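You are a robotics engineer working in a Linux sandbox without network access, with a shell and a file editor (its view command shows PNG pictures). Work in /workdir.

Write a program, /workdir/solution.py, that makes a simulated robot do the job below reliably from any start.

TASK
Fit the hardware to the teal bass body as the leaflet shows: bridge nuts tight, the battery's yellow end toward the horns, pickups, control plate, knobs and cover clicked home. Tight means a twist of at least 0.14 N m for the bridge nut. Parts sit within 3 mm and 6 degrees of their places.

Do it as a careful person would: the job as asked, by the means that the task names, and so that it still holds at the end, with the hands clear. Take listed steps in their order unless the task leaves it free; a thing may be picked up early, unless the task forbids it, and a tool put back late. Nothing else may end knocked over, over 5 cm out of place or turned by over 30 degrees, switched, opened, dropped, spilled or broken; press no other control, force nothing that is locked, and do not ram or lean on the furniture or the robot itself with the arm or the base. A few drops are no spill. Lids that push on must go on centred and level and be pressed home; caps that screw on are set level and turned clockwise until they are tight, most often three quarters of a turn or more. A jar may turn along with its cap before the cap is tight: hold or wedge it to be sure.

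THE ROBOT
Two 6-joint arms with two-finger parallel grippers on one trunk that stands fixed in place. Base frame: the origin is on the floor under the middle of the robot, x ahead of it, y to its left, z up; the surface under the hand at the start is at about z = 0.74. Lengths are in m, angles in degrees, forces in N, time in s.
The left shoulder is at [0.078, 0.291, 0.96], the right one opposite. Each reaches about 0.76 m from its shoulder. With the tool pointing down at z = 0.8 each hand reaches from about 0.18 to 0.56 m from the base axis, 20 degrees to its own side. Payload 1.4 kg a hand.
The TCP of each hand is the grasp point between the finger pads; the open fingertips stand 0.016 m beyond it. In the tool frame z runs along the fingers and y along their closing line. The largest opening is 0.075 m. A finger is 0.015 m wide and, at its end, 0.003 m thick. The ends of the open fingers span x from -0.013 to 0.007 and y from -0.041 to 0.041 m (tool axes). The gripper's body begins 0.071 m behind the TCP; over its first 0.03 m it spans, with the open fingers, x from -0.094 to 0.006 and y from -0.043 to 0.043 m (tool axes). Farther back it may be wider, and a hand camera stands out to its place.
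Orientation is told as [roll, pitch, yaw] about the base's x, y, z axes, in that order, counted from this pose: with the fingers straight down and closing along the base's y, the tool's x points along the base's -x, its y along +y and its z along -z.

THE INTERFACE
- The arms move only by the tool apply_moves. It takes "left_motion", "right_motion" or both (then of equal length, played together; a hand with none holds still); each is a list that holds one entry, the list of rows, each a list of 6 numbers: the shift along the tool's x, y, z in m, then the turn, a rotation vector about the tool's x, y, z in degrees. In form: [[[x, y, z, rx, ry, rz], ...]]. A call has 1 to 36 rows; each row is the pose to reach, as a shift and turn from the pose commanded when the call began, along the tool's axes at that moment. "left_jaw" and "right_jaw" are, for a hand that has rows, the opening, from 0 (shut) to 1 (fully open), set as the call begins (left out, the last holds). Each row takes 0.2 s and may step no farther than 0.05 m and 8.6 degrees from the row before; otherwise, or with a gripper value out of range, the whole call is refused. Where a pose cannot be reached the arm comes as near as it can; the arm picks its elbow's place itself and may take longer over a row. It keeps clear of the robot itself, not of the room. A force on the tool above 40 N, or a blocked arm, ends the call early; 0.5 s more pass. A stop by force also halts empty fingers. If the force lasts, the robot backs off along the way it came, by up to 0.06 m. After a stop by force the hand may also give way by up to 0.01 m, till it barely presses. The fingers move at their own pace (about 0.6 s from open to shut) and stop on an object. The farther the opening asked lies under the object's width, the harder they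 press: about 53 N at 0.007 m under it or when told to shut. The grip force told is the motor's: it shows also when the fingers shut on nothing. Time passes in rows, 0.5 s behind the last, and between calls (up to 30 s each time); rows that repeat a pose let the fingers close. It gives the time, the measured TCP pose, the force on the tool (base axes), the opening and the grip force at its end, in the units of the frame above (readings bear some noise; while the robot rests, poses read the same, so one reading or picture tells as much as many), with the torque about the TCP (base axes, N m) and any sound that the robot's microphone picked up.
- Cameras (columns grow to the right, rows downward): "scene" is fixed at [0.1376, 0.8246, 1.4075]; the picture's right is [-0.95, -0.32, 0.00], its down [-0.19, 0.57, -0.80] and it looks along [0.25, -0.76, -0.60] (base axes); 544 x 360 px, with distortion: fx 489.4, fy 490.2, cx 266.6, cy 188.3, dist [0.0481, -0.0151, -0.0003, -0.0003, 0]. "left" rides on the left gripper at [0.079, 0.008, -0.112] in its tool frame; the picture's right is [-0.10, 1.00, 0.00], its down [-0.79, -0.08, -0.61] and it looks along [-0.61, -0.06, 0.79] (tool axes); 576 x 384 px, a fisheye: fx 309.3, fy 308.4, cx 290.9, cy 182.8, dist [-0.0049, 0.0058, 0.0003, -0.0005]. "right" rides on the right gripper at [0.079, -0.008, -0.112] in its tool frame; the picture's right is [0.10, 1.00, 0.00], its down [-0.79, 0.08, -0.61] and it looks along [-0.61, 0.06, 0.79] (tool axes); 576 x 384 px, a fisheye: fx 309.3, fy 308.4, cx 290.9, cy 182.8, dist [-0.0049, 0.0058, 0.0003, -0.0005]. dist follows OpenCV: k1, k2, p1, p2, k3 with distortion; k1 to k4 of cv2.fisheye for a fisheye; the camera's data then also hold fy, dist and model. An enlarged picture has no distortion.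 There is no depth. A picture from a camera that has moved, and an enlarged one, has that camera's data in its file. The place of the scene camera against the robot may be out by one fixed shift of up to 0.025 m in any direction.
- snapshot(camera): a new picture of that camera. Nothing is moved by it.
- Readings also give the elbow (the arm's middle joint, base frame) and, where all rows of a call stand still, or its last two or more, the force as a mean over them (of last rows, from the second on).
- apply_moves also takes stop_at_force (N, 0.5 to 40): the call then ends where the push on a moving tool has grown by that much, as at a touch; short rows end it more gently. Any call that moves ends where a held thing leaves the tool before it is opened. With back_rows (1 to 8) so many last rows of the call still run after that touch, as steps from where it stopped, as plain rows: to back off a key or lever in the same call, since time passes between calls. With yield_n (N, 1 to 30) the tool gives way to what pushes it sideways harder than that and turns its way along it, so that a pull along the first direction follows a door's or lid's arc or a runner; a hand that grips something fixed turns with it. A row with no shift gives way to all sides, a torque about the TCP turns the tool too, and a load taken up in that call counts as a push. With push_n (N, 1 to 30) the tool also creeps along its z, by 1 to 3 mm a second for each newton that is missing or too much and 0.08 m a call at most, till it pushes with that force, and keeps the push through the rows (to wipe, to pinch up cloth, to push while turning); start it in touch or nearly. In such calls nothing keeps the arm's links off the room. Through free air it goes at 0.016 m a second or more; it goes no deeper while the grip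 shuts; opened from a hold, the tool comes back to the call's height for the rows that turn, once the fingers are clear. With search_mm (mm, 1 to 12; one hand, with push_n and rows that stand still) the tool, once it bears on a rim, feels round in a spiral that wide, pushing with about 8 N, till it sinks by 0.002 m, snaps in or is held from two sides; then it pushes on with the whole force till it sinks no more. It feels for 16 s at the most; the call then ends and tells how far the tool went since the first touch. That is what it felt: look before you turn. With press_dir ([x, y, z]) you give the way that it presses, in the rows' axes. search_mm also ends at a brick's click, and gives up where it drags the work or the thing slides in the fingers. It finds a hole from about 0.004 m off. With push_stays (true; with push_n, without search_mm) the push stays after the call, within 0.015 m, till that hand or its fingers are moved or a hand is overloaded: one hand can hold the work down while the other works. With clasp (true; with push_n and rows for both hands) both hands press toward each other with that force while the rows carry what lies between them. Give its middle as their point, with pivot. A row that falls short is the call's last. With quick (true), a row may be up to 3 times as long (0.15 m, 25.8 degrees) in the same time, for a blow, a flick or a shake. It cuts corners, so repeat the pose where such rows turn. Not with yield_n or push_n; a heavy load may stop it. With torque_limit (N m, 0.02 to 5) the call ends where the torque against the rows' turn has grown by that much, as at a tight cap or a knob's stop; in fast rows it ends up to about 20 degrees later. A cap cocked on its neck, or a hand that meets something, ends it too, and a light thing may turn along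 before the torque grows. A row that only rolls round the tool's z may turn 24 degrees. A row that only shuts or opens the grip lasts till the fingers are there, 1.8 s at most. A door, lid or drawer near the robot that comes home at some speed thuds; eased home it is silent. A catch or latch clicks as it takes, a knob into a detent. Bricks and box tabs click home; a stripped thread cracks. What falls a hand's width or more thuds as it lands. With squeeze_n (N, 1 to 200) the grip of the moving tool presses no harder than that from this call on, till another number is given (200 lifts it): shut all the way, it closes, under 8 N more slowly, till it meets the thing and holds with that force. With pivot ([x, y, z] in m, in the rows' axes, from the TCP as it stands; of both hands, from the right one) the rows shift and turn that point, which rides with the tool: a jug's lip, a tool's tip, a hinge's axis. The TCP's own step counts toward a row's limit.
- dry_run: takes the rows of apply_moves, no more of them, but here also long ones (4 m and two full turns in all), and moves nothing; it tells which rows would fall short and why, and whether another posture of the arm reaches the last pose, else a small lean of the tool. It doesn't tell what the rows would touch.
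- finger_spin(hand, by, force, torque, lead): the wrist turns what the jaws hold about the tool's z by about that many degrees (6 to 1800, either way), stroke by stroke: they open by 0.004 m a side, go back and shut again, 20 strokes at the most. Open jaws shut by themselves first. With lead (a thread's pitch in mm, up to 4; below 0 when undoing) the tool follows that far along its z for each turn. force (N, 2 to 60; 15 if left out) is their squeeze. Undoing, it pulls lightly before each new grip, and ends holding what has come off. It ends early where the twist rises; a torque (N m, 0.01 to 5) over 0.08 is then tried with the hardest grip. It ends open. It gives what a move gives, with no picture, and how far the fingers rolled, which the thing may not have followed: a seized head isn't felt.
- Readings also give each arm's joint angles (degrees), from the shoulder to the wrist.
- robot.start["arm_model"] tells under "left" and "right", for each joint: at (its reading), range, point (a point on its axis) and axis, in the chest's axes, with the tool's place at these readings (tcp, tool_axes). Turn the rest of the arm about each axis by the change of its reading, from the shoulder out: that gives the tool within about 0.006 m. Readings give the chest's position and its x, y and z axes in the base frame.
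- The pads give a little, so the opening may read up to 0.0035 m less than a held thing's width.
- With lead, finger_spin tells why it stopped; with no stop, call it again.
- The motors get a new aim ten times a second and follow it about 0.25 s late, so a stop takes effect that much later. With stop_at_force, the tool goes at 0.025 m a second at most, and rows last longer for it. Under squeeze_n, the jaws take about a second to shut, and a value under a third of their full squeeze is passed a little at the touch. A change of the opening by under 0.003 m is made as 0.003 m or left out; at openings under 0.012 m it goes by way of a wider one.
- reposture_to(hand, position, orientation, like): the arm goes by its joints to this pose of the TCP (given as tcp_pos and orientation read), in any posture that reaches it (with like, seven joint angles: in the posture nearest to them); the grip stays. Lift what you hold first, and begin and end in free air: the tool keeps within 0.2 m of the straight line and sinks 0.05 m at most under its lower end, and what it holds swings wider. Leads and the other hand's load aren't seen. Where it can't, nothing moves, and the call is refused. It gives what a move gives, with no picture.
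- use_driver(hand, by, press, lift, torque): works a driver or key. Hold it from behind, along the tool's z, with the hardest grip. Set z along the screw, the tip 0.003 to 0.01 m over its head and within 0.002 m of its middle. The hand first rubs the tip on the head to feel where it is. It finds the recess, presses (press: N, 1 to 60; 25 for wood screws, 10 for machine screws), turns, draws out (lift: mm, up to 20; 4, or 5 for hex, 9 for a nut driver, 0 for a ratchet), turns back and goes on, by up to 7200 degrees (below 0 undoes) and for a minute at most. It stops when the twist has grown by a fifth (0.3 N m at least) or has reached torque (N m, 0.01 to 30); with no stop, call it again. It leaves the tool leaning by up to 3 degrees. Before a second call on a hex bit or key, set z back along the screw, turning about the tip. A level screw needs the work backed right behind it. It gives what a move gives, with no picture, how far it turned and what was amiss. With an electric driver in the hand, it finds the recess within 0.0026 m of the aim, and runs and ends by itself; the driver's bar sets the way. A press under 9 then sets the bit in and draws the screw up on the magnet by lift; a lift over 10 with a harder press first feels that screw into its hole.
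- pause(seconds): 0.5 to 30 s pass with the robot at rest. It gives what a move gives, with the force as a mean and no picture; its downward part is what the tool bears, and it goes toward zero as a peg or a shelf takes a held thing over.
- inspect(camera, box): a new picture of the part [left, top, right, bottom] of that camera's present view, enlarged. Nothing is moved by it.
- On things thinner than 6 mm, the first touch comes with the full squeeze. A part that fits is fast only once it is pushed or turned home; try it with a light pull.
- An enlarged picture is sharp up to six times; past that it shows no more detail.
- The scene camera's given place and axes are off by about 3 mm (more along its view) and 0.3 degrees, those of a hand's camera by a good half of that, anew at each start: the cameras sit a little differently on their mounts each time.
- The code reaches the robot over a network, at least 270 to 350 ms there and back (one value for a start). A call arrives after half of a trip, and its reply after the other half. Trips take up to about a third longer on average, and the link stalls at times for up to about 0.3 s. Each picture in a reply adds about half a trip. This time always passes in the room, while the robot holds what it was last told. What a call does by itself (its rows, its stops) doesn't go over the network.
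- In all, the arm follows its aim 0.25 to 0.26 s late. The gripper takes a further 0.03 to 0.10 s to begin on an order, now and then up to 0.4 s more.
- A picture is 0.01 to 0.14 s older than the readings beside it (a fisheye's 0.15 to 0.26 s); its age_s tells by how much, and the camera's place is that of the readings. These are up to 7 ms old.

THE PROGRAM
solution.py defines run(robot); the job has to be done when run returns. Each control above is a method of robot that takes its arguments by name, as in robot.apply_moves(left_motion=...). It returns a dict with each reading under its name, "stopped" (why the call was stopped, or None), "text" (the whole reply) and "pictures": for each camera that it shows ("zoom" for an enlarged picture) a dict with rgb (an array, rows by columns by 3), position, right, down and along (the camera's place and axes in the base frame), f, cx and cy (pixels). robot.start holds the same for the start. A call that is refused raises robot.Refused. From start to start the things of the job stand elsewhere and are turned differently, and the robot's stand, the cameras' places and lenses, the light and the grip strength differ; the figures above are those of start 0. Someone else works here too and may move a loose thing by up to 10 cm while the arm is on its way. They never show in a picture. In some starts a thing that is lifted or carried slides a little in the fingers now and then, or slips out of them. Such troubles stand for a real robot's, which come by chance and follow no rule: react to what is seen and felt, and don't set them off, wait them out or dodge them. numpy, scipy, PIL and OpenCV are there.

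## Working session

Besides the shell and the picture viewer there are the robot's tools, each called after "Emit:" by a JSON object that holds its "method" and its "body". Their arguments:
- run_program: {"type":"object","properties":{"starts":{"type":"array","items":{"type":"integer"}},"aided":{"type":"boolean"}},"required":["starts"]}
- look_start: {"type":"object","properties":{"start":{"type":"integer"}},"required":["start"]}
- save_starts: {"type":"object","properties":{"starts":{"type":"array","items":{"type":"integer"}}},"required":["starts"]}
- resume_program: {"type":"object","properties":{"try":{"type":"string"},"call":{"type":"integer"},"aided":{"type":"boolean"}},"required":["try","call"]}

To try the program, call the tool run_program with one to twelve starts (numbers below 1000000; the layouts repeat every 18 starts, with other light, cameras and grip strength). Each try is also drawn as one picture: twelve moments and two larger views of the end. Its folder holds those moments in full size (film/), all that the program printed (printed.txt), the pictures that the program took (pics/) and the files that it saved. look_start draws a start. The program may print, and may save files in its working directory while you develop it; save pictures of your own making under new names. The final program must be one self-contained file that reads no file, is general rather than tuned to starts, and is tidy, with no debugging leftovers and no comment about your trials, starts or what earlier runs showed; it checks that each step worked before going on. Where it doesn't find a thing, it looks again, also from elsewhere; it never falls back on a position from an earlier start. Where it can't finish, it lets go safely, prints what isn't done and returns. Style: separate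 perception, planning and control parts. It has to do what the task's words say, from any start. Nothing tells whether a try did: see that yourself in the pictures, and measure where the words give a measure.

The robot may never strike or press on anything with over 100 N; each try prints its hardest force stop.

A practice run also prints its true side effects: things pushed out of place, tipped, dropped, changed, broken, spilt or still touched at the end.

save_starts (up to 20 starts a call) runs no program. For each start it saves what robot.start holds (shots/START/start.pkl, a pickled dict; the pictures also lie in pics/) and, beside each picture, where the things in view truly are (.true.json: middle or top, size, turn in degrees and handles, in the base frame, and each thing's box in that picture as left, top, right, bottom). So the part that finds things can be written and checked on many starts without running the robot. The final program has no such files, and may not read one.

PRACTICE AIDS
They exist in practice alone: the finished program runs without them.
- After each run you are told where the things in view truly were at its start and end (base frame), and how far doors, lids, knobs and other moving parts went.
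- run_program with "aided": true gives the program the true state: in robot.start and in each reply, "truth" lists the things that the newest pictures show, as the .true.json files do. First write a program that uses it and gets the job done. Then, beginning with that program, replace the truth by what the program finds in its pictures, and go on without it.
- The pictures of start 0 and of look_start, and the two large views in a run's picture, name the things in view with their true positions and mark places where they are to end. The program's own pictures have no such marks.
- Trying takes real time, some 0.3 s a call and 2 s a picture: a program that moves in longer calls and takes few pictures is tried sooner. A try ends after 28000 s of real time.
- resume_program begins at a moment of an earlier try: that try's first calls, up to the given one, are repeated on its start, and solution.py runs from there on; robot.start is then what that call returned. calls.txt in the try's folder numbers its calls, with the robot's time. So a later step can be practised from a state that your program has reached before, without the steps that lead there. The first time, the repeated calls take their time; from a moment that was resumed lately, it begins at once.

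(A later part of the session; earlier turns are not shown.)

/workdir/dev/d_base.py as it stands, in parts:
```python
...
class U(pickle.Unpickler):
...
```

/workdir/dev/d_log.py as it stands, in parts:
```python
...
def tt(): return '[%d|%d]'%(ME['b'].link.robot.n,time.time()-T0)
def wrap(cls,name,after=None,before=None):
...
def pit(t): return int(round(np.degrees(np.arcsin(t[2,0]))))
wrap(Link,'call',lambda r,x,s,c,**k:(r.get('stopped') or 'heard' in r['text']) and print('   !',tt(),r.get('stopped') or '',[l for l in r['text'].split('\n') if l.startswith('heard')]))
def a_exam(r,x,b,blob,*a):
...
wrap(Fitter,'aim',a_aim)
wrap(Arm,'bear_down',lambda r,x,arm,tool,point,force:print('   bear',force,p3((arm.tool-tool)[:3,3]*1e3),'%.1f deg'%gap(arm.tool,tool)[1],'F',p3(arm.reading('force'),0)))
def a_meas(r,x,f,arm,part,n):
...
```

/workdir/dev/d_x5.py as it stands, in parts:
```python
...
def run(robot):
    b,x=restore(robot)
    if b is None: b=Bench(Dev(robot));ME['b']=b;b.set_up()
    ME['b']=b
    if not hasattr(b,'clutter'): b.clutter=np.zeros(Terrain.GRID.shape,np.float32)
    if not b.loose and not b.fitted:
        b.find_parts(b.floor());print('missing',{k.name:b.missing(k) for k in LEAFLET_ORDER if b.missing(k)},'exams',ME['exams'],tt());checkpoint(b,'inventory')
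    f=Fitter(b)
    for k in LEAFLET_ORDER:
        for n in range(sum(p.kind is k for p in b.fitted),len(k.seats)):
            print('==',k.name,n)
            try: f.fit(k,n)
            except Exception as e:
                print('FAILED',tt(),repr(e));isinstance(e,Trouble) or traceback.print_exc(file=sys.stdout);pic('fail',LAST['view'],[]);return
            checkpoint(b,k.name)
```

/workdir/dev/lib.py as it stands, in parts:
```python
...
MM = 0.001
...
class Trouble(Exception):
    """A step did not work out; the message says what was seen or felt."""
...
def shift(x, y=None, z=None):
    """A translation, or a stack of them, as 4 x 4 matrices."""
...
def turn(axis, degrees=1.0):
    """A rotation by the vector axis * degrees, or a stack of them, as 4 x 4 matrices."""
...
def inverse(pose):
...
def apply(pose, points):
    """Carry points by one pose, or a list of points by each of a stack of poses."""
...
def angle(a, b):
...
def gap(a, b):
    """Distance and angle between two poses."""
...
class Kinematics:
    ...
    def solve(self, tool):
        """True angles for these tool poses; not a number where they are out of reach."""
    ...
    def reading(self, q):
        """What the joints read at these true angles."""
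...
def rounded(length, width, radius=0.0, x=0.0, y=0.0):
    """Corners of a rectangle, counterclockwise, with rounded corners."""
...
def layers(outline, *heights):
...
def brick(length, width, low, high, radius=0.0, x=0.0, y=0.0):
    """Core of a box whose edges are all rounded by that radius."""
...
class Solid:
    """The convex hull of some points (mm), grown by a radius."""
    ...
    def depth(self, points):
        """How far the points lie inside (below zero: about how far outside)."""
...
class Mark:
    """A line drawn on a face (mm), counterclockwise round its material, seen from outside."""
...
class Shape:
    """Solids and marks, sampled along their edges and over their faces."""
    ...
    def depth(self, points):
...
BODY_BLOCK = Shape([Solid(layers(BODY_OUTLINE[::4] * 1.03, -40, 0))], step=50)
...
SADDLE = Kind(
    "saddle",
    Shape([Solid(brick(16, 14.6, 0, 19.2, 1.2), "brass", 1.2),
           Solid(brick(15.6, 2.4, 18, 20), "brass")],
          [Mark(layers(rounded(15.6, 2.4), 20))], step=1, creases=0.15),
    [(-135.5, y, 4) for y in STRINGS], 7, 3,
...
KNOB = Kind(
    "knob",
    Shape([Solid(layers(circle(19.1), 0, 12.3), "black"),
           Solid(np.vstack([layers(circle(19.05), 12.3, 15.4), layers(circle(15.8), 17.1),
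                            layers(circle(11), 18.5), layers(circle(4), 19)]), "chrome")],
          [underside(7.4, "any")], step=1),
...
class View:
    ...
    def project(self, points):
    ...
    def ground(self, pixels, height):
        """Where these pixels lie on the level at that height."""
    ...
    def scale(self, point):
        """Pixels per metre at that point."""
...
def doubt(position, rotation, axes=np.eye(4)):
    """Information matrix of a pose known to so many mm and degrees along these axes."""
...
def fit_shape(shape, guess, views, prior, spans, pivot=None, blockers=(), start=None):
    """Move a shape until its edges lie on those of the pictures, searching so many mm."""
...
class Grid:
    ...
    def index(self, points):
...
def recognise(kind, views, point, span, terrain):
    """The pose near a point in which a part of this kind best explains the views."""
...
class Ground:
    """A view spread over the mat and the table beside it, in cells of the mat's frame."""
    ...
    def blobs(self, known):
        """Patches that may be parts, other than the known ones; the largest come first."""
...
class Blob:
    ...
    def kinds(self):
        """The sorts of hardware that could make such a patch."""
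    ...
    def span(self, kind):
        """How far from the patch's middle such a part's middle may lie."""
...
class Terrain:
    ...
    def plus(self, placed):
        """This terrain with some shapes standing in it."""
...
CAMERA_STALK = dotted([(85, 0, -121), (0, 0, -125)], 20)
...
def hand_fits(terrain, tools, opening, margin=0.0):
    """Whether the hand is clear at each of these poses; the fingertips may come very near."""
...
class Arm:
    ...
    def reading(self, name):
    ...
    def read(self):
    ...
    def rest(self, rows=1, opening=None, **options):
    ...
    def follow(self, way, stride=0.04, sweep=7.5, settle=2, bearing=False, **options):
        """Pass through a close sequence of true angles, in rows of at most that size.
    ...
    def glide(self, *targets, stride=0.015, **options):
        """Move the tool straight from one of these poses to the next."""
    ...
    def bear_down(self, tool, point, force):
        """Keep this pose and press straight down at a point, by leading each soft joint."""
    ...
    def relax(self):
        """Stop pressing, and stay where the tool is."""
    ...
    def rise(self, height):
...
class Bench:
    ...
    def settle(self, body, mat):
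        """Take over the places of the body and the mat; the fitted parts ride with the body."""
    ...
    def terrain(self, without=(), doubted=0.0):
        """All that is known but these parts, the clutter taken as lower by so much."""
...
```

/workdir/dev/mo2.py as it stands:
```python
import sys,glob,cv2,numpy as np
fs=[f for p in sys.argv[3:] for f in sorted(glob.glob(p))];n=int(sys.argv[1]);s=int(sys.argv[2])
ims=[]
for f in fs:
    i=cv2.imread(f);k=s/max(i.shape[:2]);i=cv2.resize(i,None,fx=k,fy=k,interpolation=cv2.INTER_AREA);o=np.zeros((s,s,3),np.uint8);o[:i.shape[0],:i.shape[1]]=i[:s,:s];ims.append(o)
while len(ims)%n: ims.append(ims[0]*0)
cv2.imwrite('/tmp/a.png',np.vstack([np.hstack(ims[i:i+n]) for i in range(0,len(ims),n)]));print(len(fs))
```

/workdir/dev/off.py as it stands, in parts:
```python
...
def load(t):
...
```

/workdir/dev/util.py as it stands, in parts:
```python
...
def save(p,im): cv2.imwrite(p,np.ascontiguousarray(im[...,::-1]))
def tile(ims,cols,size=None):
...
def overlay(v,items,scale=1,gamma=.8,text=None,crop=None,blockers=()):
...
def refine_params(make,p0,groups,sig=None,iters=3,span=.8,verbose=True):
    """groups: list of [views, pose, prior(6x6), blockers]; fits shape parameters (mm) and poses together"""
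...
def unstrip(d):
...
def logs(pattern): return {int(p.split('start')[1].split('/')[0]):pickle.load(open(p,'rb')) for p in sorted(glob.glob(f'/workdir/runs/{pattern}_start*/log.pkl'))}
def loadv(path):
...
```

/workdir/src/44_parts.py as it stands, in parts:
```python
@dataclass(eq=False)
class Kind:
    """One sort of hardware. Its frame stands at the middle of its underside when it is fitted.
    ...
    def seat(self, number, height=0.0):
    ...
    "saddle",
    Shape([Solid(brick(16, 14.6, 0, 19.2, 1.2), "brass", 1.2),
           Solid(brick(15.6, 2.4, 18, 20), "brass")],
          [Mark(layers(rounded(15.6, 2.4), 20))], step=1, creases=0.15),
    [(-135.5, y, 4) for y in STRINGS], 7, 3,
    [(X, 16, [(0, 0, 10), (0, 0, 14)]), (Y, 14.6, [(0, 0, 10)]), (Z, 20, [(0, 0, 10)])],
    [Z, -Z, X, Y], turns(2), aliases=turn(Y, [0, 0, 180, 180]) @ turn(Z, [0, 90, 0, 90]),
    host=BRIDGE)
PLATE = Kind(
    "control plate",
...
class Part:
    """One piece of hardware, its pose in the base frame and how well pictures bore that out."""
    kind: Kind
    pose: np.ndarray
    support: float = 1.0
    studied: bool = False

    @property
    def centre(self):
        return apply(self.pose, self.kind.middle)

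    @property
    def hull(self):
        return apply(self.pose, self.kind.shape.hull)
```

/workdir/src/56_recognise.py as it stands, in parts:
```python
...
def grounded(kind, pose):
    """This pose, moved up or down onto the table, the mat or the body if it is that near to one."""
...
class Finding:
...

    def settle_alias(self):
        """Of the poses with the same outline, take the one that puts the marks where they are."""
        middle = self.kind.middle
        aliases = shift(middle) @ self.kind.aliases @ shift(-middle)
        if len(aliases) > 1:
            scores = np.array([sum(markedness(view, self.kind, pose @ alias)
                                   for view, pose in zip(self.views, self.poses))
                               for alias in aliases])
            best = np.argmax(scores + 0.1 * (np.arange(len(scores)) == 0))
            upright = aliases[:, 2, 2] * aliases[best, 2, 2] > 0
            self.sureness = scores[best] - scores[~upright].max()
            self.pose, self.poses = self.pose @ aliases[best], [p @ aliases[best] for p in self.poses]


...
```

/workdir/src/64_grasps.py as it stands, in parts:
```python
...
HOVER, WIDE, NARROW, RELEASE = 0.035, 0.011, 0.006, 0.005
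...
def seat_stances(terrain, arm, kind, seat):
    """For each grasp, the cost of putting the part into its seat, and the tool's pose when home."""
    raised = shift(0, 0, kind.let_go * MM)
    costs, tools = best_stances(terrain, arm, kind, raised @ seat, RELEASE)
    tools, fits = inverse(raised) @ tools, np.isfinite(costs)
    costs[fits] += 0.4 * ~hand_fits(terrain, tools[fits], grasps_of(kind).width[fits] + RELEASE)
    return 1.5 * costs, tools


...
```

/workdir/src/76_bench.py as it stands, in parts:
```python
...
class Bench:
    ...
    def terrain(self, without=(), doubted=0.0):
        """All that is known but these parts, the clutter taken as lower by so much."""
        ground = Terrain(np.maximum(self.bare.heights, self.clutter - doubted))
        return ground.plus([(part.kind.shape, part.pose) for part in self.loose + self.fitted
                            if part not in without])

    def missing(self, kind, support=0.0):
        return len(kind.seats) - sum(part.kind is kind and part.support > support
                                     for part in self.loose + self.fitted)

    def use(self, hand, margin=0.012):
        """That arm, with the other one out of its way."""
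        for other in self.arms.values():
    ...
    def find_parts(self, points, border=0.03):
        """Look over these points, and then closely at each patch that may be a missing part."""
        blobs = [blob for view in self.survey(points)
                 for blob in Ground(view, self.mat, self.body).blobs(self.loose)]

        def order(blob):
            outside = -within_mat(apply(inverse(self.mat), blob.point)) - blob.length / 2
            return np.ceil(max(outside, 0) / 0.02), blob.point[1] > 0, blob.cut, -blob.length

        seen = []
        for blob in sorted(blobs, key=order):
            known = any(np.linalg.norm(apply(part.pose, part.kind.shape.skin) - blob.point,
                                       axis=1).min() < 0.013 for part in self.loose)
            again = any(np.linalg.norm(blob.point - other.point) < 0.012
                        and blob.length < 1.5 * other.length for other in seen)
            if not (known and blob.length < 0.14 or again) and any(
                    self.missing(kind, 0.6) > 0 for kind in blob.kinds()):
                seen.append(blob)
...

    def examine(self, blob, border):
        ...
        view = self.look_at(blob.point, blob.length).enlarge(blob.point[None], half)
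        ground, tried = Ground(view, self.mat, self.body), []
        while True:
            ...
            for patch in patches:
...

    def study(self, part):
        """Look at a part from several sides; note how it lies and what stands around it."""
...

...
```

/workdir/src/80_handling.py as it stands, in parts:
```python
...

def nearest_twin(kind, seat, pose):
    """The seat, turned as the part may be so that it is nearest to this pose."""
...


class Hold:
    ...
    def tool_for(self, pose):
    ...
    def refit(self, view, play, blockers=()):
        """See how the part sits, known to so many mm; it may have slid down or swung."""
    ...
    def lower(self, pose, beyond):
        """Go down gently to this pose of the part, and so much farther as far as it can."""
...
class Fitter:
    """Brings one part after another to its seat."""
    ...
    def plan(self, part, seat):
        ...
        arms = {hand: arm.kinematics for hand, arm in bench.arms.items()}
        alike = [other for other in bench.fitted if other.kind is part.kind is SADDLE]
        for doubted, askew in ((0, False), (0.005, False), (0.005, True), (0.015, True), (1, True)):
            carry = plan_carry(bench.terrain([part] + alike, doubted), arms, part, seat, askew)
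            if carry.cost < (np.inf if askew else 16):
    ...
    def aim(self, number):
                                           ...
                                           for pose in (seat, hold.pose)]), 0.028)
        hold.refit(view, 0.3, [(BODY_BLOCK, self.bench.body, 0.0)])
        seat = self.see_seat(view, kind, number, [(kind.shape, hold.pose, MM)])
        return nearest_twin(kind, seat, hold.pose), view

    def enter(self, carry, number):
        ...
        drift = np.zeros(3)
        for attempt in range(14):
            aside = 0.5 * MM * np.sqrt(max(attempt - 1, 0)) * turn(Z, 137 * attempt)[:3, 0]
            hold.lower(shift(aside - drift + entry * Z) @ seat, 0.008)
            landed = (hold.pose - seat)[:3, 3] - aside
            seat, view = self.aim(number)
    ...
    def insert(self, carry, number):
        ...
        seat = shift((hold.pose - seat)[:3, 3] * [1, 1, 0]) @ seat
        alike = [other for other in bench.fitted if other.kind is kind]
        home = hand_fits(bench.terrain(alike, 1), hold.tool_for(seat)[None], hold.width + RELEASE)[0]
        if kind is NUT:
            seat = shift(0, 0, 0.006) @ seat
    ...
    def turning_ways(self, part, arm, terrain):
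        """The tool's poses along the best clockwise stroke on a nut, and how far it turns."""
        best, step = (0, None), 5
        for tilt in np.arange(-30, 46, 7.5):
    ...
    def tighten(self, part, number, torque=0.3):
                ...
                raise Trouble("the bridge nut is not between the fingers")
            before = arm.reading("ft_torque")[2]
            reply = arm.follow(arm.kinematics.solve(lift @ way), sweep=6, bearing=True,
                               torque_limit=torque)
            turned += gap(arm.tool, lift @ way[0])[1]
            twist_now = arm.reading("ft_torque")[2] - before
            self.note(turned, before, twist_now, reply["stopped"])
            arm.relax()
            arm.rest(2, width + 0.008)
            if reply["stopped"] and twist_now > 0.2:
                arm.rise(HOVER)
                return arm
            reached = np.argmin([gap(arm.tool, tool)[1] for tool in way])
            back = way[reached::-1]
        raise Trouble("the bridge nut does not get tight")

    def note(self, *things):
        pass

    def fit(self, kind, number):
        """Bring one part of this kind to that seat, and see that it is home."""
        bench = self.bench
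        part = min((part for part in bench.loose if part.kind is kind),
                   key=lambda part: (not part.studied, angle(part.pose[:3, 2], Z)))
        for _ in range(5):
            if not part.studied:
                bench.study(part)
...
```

```bash
cd /workdir; cat > dev/sh.sh <<'E'
sed 's/stopped in row/st/; s/: the torque grew by the amount asked; the commanded pose is now the measured one//; s/; the commanded pose is now the measured one//' $1/printed.txt | grep -v "^   ! .*st [0-9]* (.* hand) \[\]" | cut -c1-200
E
sh dev/sh.sh runs/033_start31 | sed -n 190,225p;  sh dev/sh.sh runs/033_start31 | grep -c stroke; ls runs/033_start31 | grep o_ | tr '\n' ' '
```

```text
  sight (0.5 -0.6 -0.3) 0.6 deg sup 0.75
  held (7.3 0.9 -3.4 0.5 -11.7 -0.7) 0.65 w21.2
   aim off (-0.4 2.5 8.0 0.6 1.6 0.0) held (0.7 -0.8 0.7 0.2 0.4 -0.5) 0.59 seat (-0.1 0.0 -0.4) 0.62 
   aim off (0.1 -1.3 3.7 -0.5 -0.3 -0.0) held (-0.2 0.0 -0.1 0.2 -0.1 -0.3) 0.59 seat (0.8 1.2 0.1) 0.66 
   aim off (0.1 -0.2 -1.7 -0.4 -0.2 -0.0) held (0.7 -0.0 0.3 0.1 -0.0 -0.2) 0.67 seat (0.9 0.7 -0.9) 0.68 
   aim off (3.5 -1.6 1.0 0.3 -0.5 0.0) held (0.1 -0.3 0.2 -0.1 1.4 -0.0) 0.62 seat (0.6 0.3 -0.4) 0.66 
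   aim off (0.7 -1.6 0.0 -1.2 -1.4 -0.0) held (0.2 0.1 -0.0 0.0 -0.9 -0.0) 0.72 seat (1.1 1.0 -0.8) 0.62 
   aim off (1.0 -0.2 -0.2 -0.1 -0.4 0.0) held (-0.1 0.1 -0.2 -0.0 0.1 0.0) 0.76 seat (-0.1 0.0 -0.8) 0.65 
   aim off (-0.1 0.5 -0.3 -0.1 -0.3 0.0) held (-0.1 -0.3 0.3 -0.1 0.3 -0.0) 0.73 seat (-1.1 -1.2 -0.7) 0.63 
   aim off (3.2 -3.0 0.8 -0.3 -1.2 0.0) held (0.2 0.2 0.5 0.0 0.6 0.1) 0.64 seat (-0.0 0.2 -1.3) 0.62 
   aim off (-0.8 1.2 -3.6 -0.6 -0.3 -0.0) held (0.2 -0.1 0.5 0.2 0.4 -0.5) 0.65 seat (-0.1 0.1 -0.6) 0.59 
   bear 3 (-1.0 -0.7 -1.0) 0.4 deg F (-1 1 4)
  measure [975|789] 6.4 [([0.512, 0.049, 0.816], 0)]
   stroke 160 -0.15 0.17 0.0212 
   stroke 320 -0.04 0.05 0.0228 
   stroke 480 0.02 0.01 0.0212 
   stroke 641 0.01 0.03 0.0228 
   stroke 801 -0.04 0.11 0.0212 
   stroke 961 0.02 -0.04 0.0228 
   stroke 1121 -0.03 0.01 0.0212 
   stroke 1280 -0.04 0.09 0.0227 
   stroke 1440 0.02 0.03 0.0212 
   stroke 1600 0.00 0.00 0.0227 
   stroke 1761 -0.02 0.04 0.0212 
   stroke 1920 -0.03 0.10 0.0227 
   stroke 2080 0.02 -0.01 0.0212 
   stroke 2240 0.00 -0.05 0.0217 
   stroke 2245 0.01 0.03 0.0223 st 3 (left hand)
   stroke 2248 0.08 -0.08 0.0212 st 3 (left hand)
   stroke 2250 -0.05 -0.01 0.0212 st 3 (left hand)
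   stroke 2254 -0.05 -0.01 0.0211 st 3 (left hand)
   stroke 2258 -0.08 0.07 0.0211 st 3 (left hand)
   stroke 2264 -0.06 0.00 0.0211 st 3 (left hand)
   stroke 2269 -0.04 0.02 0.0211 st 3 (left hand)
   stroke 2274 -0.14 0.09 0.0211 st 3 (left hand)
   stroke 2279 -0.06 0.00 0.0212 st 3 (left hand)
154
o_001_ex.png o_002_ex.png o_003_ex.png o_004_ex.png o_005_ex.png o_006_ex.png o_007_ex.png o_008_ex.png o_009_ex.png o_010_ex.png o_011_ex.png o_012_ex.png o_013_ex.png o_014_ex.png o_015_ex.png o_016_ex.png o_017_ex.png o_018_ex.png o_019_ex.png o_020_ex.png o_021_ex.png o_022_ex.png o_023_ex.png o_024_ex.png o_025_ex.png o_026_ex.png o_027_ex.png o_028_study.png o_029_sight.png o_030_held.png o_031_aim.png o_032_aim.png o_033_aim.png o_034_meas.png o_035_study.png o_036_sight.png o_037_held.png o_038_held.png o_039_sight.png o_040_held.png o_041_aim.png o_042_aim.png o_043_aim.png o_044_meas.png o_045_meas.png o_046_study.png o_047_sight.png o_048_held.png o_049_aim.png o_050_aim.png o_051_aim.png o_052_meas.png o_053_study.png o_054_sight.png o_055_held.png o_056_aim.png o_057_aim.png o_058_aim.png o_059_meas.png o_060_meas.png o_061_study.png o_062_sight.png o_063_held.png o_064_aim.png o_065_aim.png o_066_aim.png o_067_aim.png o_068_aim.png o_069_aim.png o_070_aim.png o_071_aim.png o_072_aim.png o_073_meas.png o_074_meas.png o_075_study.png o_076_sight.png o_077_held.png o_078_aim.png o_079_aim.png o_080_aim.png o_081_aim.png o_082_aim.png o_083_aim.png o_084_aim.png o_085_aim.png o_086_aim.png o_087_aim.png o_088_aim.png o_089_aim.png o_090_aim.png o_091_aim.png o_092_aim.png o_093_aim.png o_094_fail.png 
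```

View /workdir/runs/033_start31/film.png

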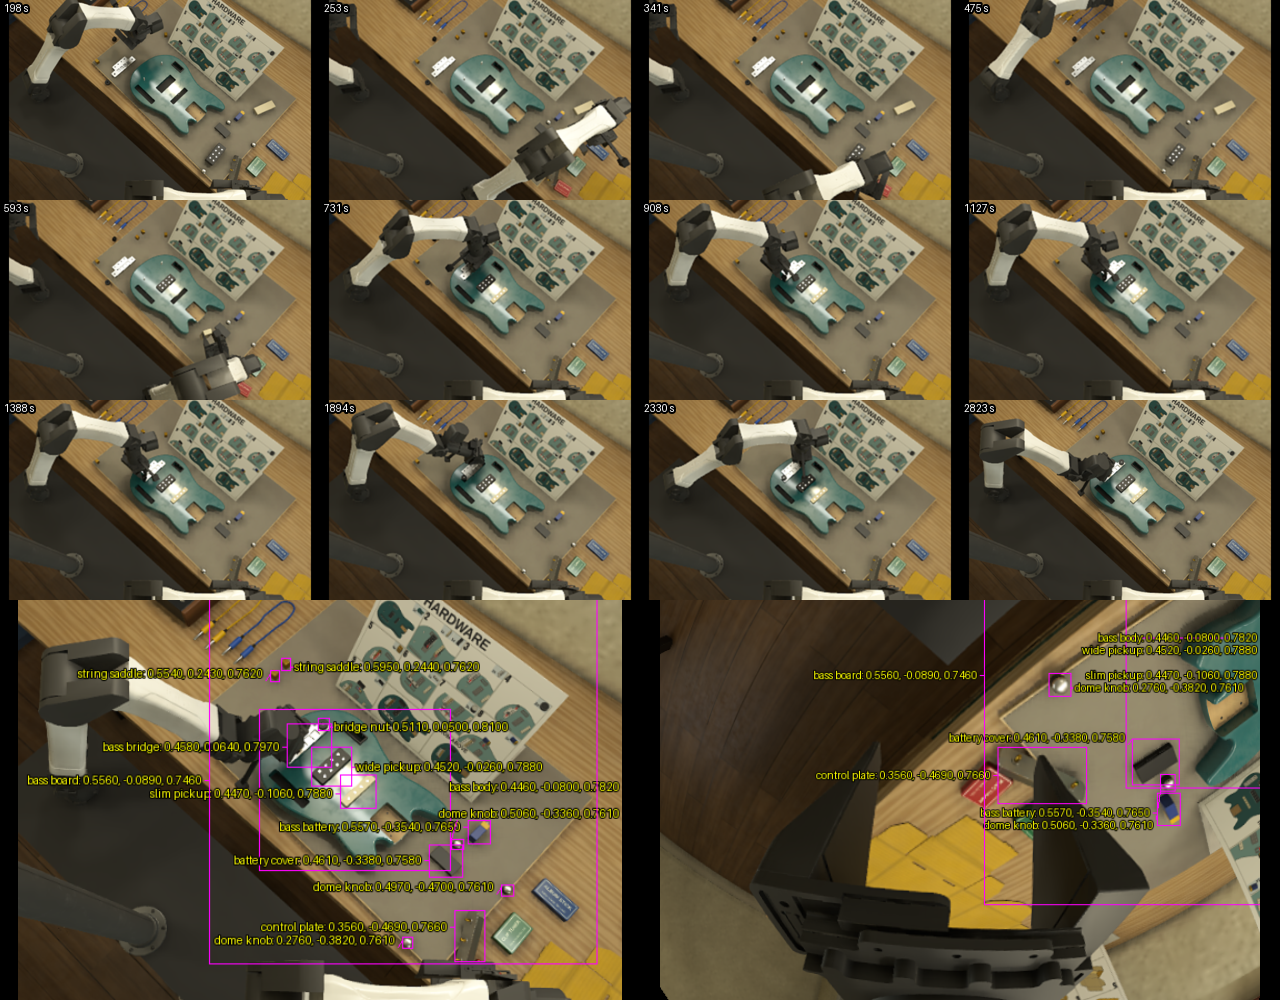

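```bash
cd /workdir; python3 dev/mo2.py 3 500 runs/033_start31/o_07[789]*.png runs/033_start31/o_08[0125]*.png runs/033_start31/o_004_ex.png runs/033_start31/o_062*.png
```

```text
9
```

View /tmp/a.png

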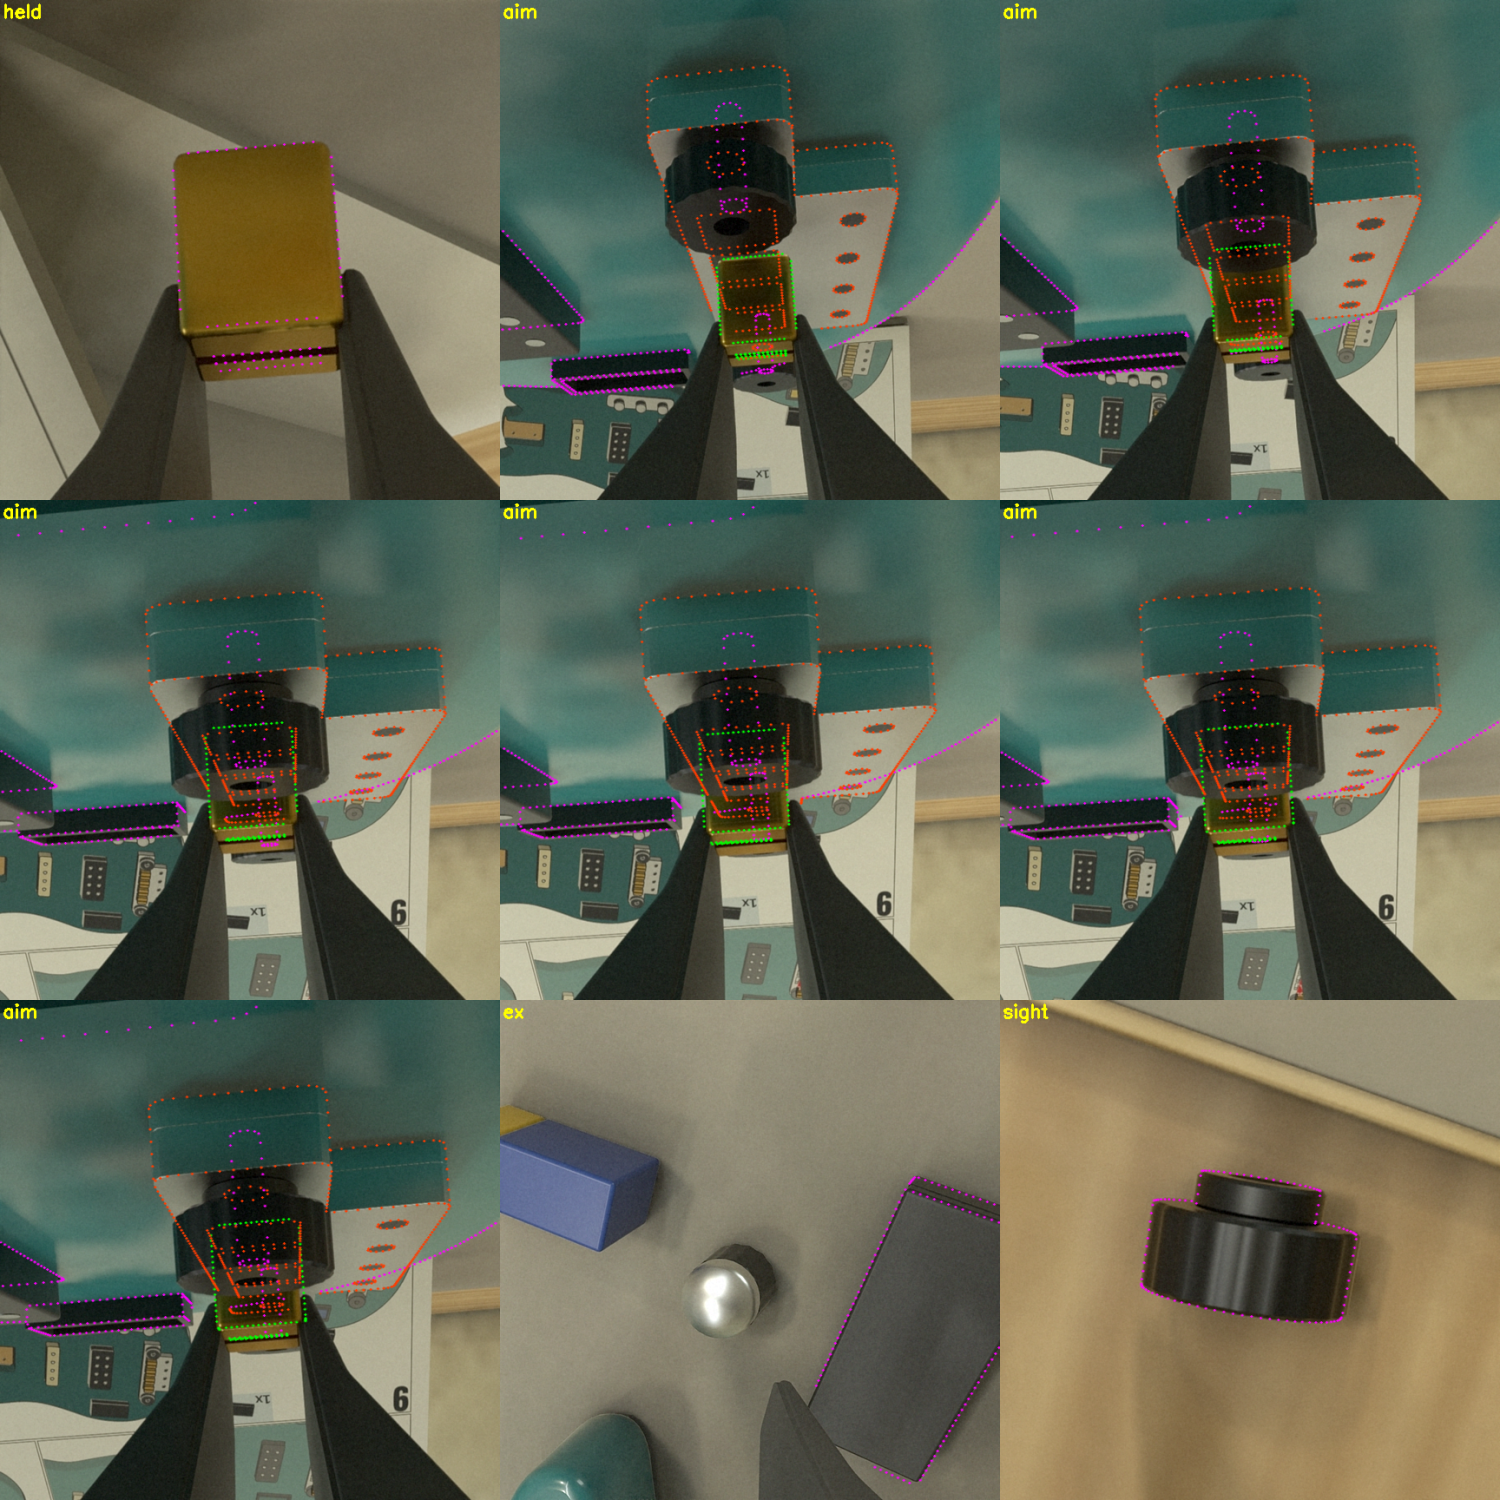

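```bash
cd /workdir/dev; cat > t5.py <<'E'
from util import *
R='/workdir/runs/033_start31/'
ims=[]
for f in ['v_077_held','v_076_sight','v_075_study']:
    v,it=loadv(R+f+'.pkl');c=v.project(apply(it[0],SADDLE.middle));h=int(.017*v.scale(it[0][:3,3]))
    for items in ([],[(SADDLE.shape,it[0])]):
        im=overlay(v,items,2,.6);x,y=(c*2).astype(int);ims.append(cv2.resize(im[max(y-2*h,0):y+2*h,max(x-2*h,0):x+2*h],(500,500),interpolation=cv2.INTER_CUBIC))
save('/tmp/a.png',tile(ims[::2]+ims[1::2],3))
E
python3 t5.py; cat sp3.py; cat /workdir/dev/pl1.py
```

```text
import sys;sys.path.insert(0,'/workdir/dev')
from util import *
from rec1 import L,TN,Pool
def job(s):
    l=L[s];B=[];t0=time.time()
    for d in l['survey']: B+=[b for b in Ground(unstrip(d),l['mat'],l['body']).blobs([]) if b.kinds()]
    out=[];used=set()
    for _,t,c in l['close']:
        k=TN[t['name']];near=[i for i,b in enumerate(B) if np.linalg.norm((b.point-c)[:2])<max(.015,k.size/2.5)];used|=set(near)
        if not any(k in B[i].kinds() for i in near): out.append('  missed %s %s T%d %s'%(k.name,c.round(3),t['tilt'],[(b.sort,int(b.length*1e3),b.cut,int(1e3*np.linalg.norm((b.point-c)[:2]))) for b in B if np.linalg.norm((b.point-c)[:2])<.07]))
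    return '%d: %d blobs, %d false, %.1fs\n'%(s,len(B),len(B)-len(used),time.time()-t0)+'\n'.join(out)
if __name__=='__main__':
    for o in Pool(2).imap(job,list(L)): print(o.strip())
    print({t['name']:t['size'] for s in range(18) for t in truth_of(s) if t['name'] not in TN})
import sys;sys.path.insert(0,'/workdir/dev')
from util import *
from rec1 import L,TN,Pool
R=pickle.load(open('/tmp/rec1.pkl','rb'));K={k.name:k for k in LEAFLET_ORDER}
def pitch(t): return int(np.degrees(np.arcsin(t[2,0])))
def job(s):
    if s in L:
        l=L[s];body,mat=l['body'],l['mat'];loose=[Part(K[r['kind']],grounded(K[r['kind']],r['pose'])) for r in R if r['s']==s]
    else:
        T=truth_of(s);t=[t for t in T if t['name']=='bass body'][0];body=shift(*t['centre'][:2],BODY_TOP)@turn(Z,t['yaw'])@shift(.0016,.0029,0);mat=guess_mat(body)
        loose=[Part(TN[t['name']],shift(t['centre'])@turn(Z,t['yaw'])@turn(X if t['name'] in('control plate','dome knob','bridge nut') else Y,t['tilt'])@shift(-TN[t['name']].middle)) for t in T if t['name'] in TN]
    bare=Terrain.around(mat,body);arms={h:Kinematics(start_of(s),h) for h in HANDS};fitted=[];out=[];T0=time.time()
    for k in LEAFLET_ORDER:
        for n in range(len(k.seats)):
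            ps=[p for p in loose if p.kind is k]
            if not ps: continue
            p=ps[0];seat=body@k.seat(n);line='%s%d T%d:'%(k.name[:9],n,angle(p.pose[:3,2],Z));t0=time.time()
            for i in range(6):
                T=bare.plus([(q.kind.shape,q.pose) for q in loose+fitted if q is not p and not(q.kind is k is SADDLE and q in fitted)])
                c=plan_carry(T,arms,p,seat)
                if c.cost>14: c=plan_carry(T,arms,p,seat,True);line+=' skew'
                if not np.isfinite(c.cost): line+=' NONE';break
                line+=' %s%.0f w%.0f %d>%d'%(c.hand[0],c.cost,c.width*1e3,pitch(c.pick),pitch(c.place))
                if c.rest is None: break
                p.pose=c.rest;line+=' %s,'%('B' if c.rest[2,3]>.785 else 'M')
            loose.remove(p);fitted.append(Part(k,seat))
            if i or 'NONE' in line or c.cost>7: out.append(line+' (%.0fs)'%(time.time()-t0))
    return '%d %.0fs: '%(s,time.time()-T0)+' | '.join(out)
if __name__=='__main__':
    for o in Pool(2).imap(job,list(map(int,sys.argv[1:])) or list(L)): print(o)
```

View /tmp/a.png

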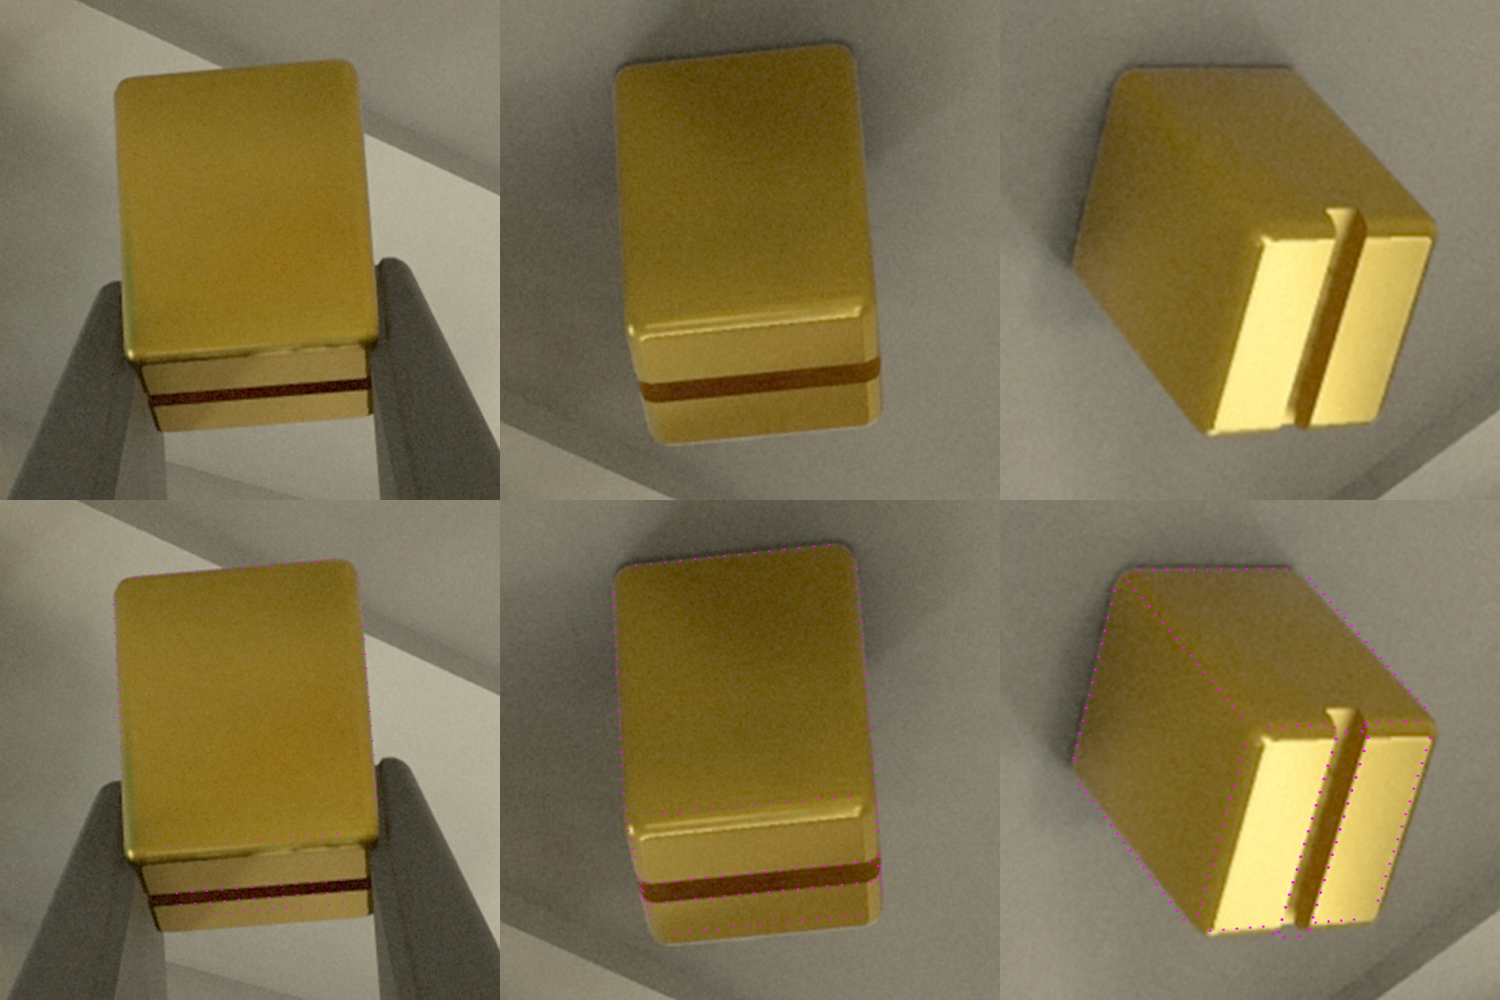

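```bash
cd /workdir/dev; cat > t6.py <<'E'
from util import *
R='/workdir/runs/033_start31/'
def make(l,w,h,r,g): return Shape([Solid(brick(l,w,0,h,r),'brass',r)],[Mark(layers(rounded(l-2*r,g),h))],step=1,creases=.15)
G=[]
for f in ['v_077_held','v_076_sight','v_075_study']:
    v,it=loadv(R+f+'.pkl');G.append([[v],it[0],doubt(1.0,2),[]])
Rr=pickle.load(open('/tmp/rec1.pkl','rb'));print(Rr[0].keys())
L={**logs('029'),**logs('030')};print(len(L[2]['close'][0]),type(L[2]['close'][0][0]))
for s,l in L.items():
    for ds,t,c in l['close']:
        if t['name']=='string saddle':
            r=[r for r in Rr if r['s']==s and r['kind']=='saddle' and np.linalg.norm(apply(r['pose'],SADDLE.middle)-c)<.01]
            if r:
                for d in ds[:2]:
                    v=unstrip(d);f=fit_shape(make(16,14.6,20,1.1,2.5),r[0]['pose'],[v],doubt(2,2),(3,2,1.5,1,.7))
                    if f.support>.55: G.append([[v],f.pose,doubt(1.0,2),[]])
print(len(G))
refine_params(make,dict(l=16,w=14.6,h=20,r=1.1,g=2.5),G[:40],sig=dict(h=.05),span=.6)
E
python3 t6.py
cat > t7.py <<'E'
from util import *
import sys
exec(open('/workdir/dev/d_base.py').read())
v,it=loadv('/workdir/runs/033_start31/v_004_ex.pkl')
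f=[f for f in sorted(glob.glob('/workdir/dev/states/485.5*'))][0]
with open(f,'rb') as fh:
    start,n=pickle.load(fh);u=U(fh);u.robot=None;b,_=u.load()
b.settle(b.body,b.mat)
g=Ground(v,b.mat,b.body)
for known in ([],b.loose):
  for p in g.blobs(known): print(p.sort,p.point.round(3),p.length,[k.name for k in p.kinds()])
r=recognise(KNOB,[v],np.array([.506,-.336,.76]),.012,b.terrain(doubted=1));print(r.support,r.colour,r.evidence/KNOB.size,r.credible)
E
sed -i 's/^from util import \*/from util import *\nimport __main__,lib;__main__.__dict__.update(vars(lib))/' t7.py; python3 t7.py
```

```text
dict_keys(['s', 'i', 'kind', 'pose', 'poses', 'bad', 'line', 'sup', 'E', 'time', 'margin'])
3 <class 'list'>
79
support 0.66 l=15.77(0.02) w=14.33(0.02) h=20.00(0.03) r=0.77(0.02) g=2.30(0.01)
broken [ 0.48 -0.33  0.76] 0.0801108106970787 ['battery cover', 'wide pickup', 'slim pickup', 'bridge', 'control plate']
pale [ 0.46 -0.34  0.76] 0.07200002670288086 ['battery cover', 'wide pickup', 'slim pickup', 'bridge', 'control plate']
blue [ 0.55 -0.35  0.76] 0.0440000519156456 ['battery']
pale [ 0.5  -0.34  0.76] 0.02975311316549778 ['saddle', 'bridge nut', 'knob']
pale [ 0.5  -0.34  0.76] 0.02975311316549778 ['saddle', 'bridge nut', 'knob']
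0.6662163873035032 1.0 1.2453494326283803 True
```

```bash
cd /workdir; python3 - <<'E'
import re
def sub(p,a,b,n=1):
    s=open(p).read();assert s.count(a)>=1,(p,a);open(p,'w').write(s.replace(a,b) if n==0 else s.replace(a,b,n))
sub('src/44_parts.py','''    Shape([Solid(brick(16, 14.6, 0, 19.2, 1.2), "brass", 1.2),
           Solid(brick(15.6, 2.4, 18, 20), "brass")],
          [Mark(layers(rounded(15.6, 2.4), 20))], step=1, creases=0.15),''','''    Shape([Solid(brick(15.8, 14.35, 0, 20, 0.8), "brass", 0.8)],
          [Mark(layers(rounded(14.2, 2.3), 20))], step=1, creases=0.15),''')
sub('src/44_parts.py','''[(X, 16, [(0, 0, 10), (0, 0, 14)]), (Y, 14.6, [(0, 0, 10)])''','''[(X, 15.8, [(0, 0, 10), (0, 0, 14)]), (Y, 14.35, [(0, 0, 10)])''')
sub('src/44_parts.py','''PLATE = Kind(''','''SADDLE_CORE = Shape([Solid(brick(6, 14.35, 0, 20))], step=20)
PLATE = Kind(''')
sub('src/44_parts.py','''        return apply(self.pose, self.kind.shape.hull)
''','''        return apply(self.pose, self.kind.shape.hull)

    def covers(self, points, margin):
        """Whether any of these points lies in the part or within so far of it."""
        return (self.kind.shape.depth(apply(inverse(self.pose), points)) > -margin).any()
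''')
s=open('src/76_bench.py').read()
a=s.index('        ground, tried = Ground(view, self.mat, self.body), []');b=s.index('    def study(')
s=s[:a]+'''        ground, tried, found = Ground(view, self.mat, self.body), [], []
        while True:
            terrain = self.terrain(doubted=1)
            patches = [patch for patch in ground.blobs(self.loose)
                       if np.linalg.norm(patch.point - blob.point) < half - 0.015]
            for patch in patches:
                for kind in patch.kinds():
                    if not any(kind is other and np.linalg.norm(patch.point - point) < 0.006
                               for other, point in tried):
                        tried.append((kind, patch.point))
                        found.append(recognise(kind, [view], patch.point, patch.span(kind), terrain))
            found = [finding for finding in found if finding.credible and not any(
                part.covers(finding.core, 0.0) for part in self.loose + self.fitted)]
            if not found:
                return
            best = max(found, key=lambda finding: finding.evidence)
            found.remove(best)
            self.loose.append(Part(best.kind, grounded(best.kind, best.pose), best.support))
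            if self.missing(best.kind) < 0:
                self.loose.remove(min((part for part in self.loose if part.kind is best.kind),
                                      key=lambda part: part.support))

'''+s[b:]
s=s.replace('''            known = any(np.linalg.norm(apply(part.pose, part.kind.shape.skin) - blob.point,
                                       axis=1).min() < 0.013 for part in self.loose)
''','''            known = any(part.covers(blob.point[None], 0.011) for part in self.loose)
''')
s=s.replace('''        return ground.plus([(part.kind.shape, part.pose) for part in self.loose + self.fitted
                            if part not in without])
''','''        return ground.plus([(part.kind.shape, part.pose) for part in self.loose + self.fitted
                            if part not in without])

    def room_for(self, part, doubted):
        """The terrain in which a part is handled; fingers on a saddle pass close by the next."""
        alike = [other for other in self.fitted if other.kind is part.kind is SADDLE]
        return self.terrain([part] + alike, doubted).plus(
            [(SADDLE_CORE, other.pose) for other in alike if other is not part])
''')
open('src/76_bench.py','w').write(s)
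sub('src/56_recognise.py','@dataclass\nclass Finding:','@dataclass(eq=False)\nclass Finding:')
sub('src/56_recognise.py','''    def settle_alias(self):''','''    @property
    def core(self):
        """Points well within the part."""
        return apply(self.pose, (self.kind.shape.skin + self.kind.middle) / 2)

    def settle_alias(self):''')
sub('src/64_grasps.py','''    return 1.5 * costs, tools
''','''    slant = angle(apply(tools, CAMERA_STALK[:1])[:, 0] - seat[:3, 3], Z)
    return 1.5 * costs + (np.maximum(slant - 42, 0) / 10) ** 2, tools
''')
p='src/80_handling.py'
sub(p,'''        alike = [other for other in bench.fitted if other.kind is part.kind is SADDLE]
        for doubted''','''        for doubted''')
sub(p,'bench.terrain([part] + alike, doubted)','bench.room_for(part, doubted)')
sub(p,'''        alike = [other for other in bench.fitted if other.kind is kind]
        home = hand_fits(bench.terrain(alike, 1), hold.tool_for(seat)[None], hold.width + RELEASE)[0]
''','''        home = hand_fits(bench.room_for(hold.part, 1), hold.tool_for(seat)[None],
                         hold.width + RELEASE)[0]
''')
sub(p,'''        hold.refit(view, 0.3, [(BODY_BLOCK, self.bench.body, 0.0)])
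''','''        hold.refit(view, 0.3, [(BODY_BLOCK, self.bench.body, 0.0)]
                   + [(part.kind.shape, part.pose, 0.5 * MM) for part in self.bench.fitted])
''')
sub(p,'''            hold.lower(shift(aside - drift + entry * Z) @ seat, 0.008)
''','''            hold.lower(shift(aside - drift + entry * Z) @ seat, 0.003)
            arm.bear_down(arm.tool, apply(hold.pose, kind.middle), 4.5)
''')
sub(p,'for attempt in range(14):','for attempt in range(24):')
sub(p,'''            aside = 0.5 * MM * np.sqrt(max(attempt - 1, 0))''','''            aside = 0.45 * MM * np.sqrt(max(attempt - 2, 0))''')
s=open(p).read()
a=s.index('            before = arm.reading("ft_torque")[2]');b=s.index('    def fit(self')
s=s[:a]+'''            before = arm.reading("ft_torque")[2]
            reply = arm.follow(arm.kinematics.solve(lift @ way), sweep=6, bearing=True,
                               torque_limit=torque)
            tight = reply["stopped"] and self.wring(arm, part, before, torque) > 0.7 * torque
            reached = np.argmin([gap(arm.tool, tool)[1] for tool in way])
            arm.relax()
            arm.rest(2, width + 0.008)
            if tight:
                arm.rise(HOVER)
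                return arm
            turned, back = turned + max(reached * STROKE_STEP, 30), way[reached::-1]
        raise Trouble("the bridge nut does not get tight")

    def wring(self, arm, part, before, torque):
        """Turn a gripped nut on by a few degrees, up to that twist; returns the twist felt."""
        start, felt = arm.tool, []
        for degrees in np.arange(2, 15, 1.5):
            tool = shift(part.centre) @ turn(Z, -degrees) @ shift(-part.centre) @ start
            arm.glide(tool, bearing=True, settle=3)
            felt.append(arm.reading("ft_torque")[2] - before)
            if min(felt[-2:]) > torque:
                break
        return np.sort(felt)[-2:].mean()

'''+s[b:]
s=s.replace('best, step = (0, None), 5','best, step = (0, None), STROKE_STEP')
s=s.replace('def nearest_twin(','STROKE_STEP = 5\n\n\ndef nearest_twin(')
open(p,'w').write(s)
s=open('dev/d_log.py').read()
s=re.sub(r'Fitter.note=.*\n',"wrap(Fitter,'wring',lambda r,x,f,arm,part,before,t:print('   wring',tt(),'%.2f before %.2f turned %.0f'%(r,before,gap(x,arm.tool)[1])),lambda f,arm,*a:arm.tool)\n",s)
s=s.replace("r.get('stopped') or '',[l","(r.get('stopped') or '')[:70],[l")
s=s.replace("lambda r,x,arm,tool,point,force:print(","lambda r,x,arm,tool,point,force:force!=4.5 and print(")
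open('dev/d_log.py','w').write(s)
s=open('dev/d_x5.py').read()
s=s.replace("            print('==',k.name,n)","            if k is SADDLE and b.body[0,1]<0: n=3-n\n            print('==',k.name,n)")
s=s.replace("    f=Fitter(b)","    if b.missing(KNOB): b.find_parts(np.array([[.506,-.336,.76]]*3))\n    f=Fitter(b)")
open('dev/d_x5.py','w').write(s)
E
python3 dev/build.py d_base.py d_log.py d_x5.py
```

```text
(no output)
```

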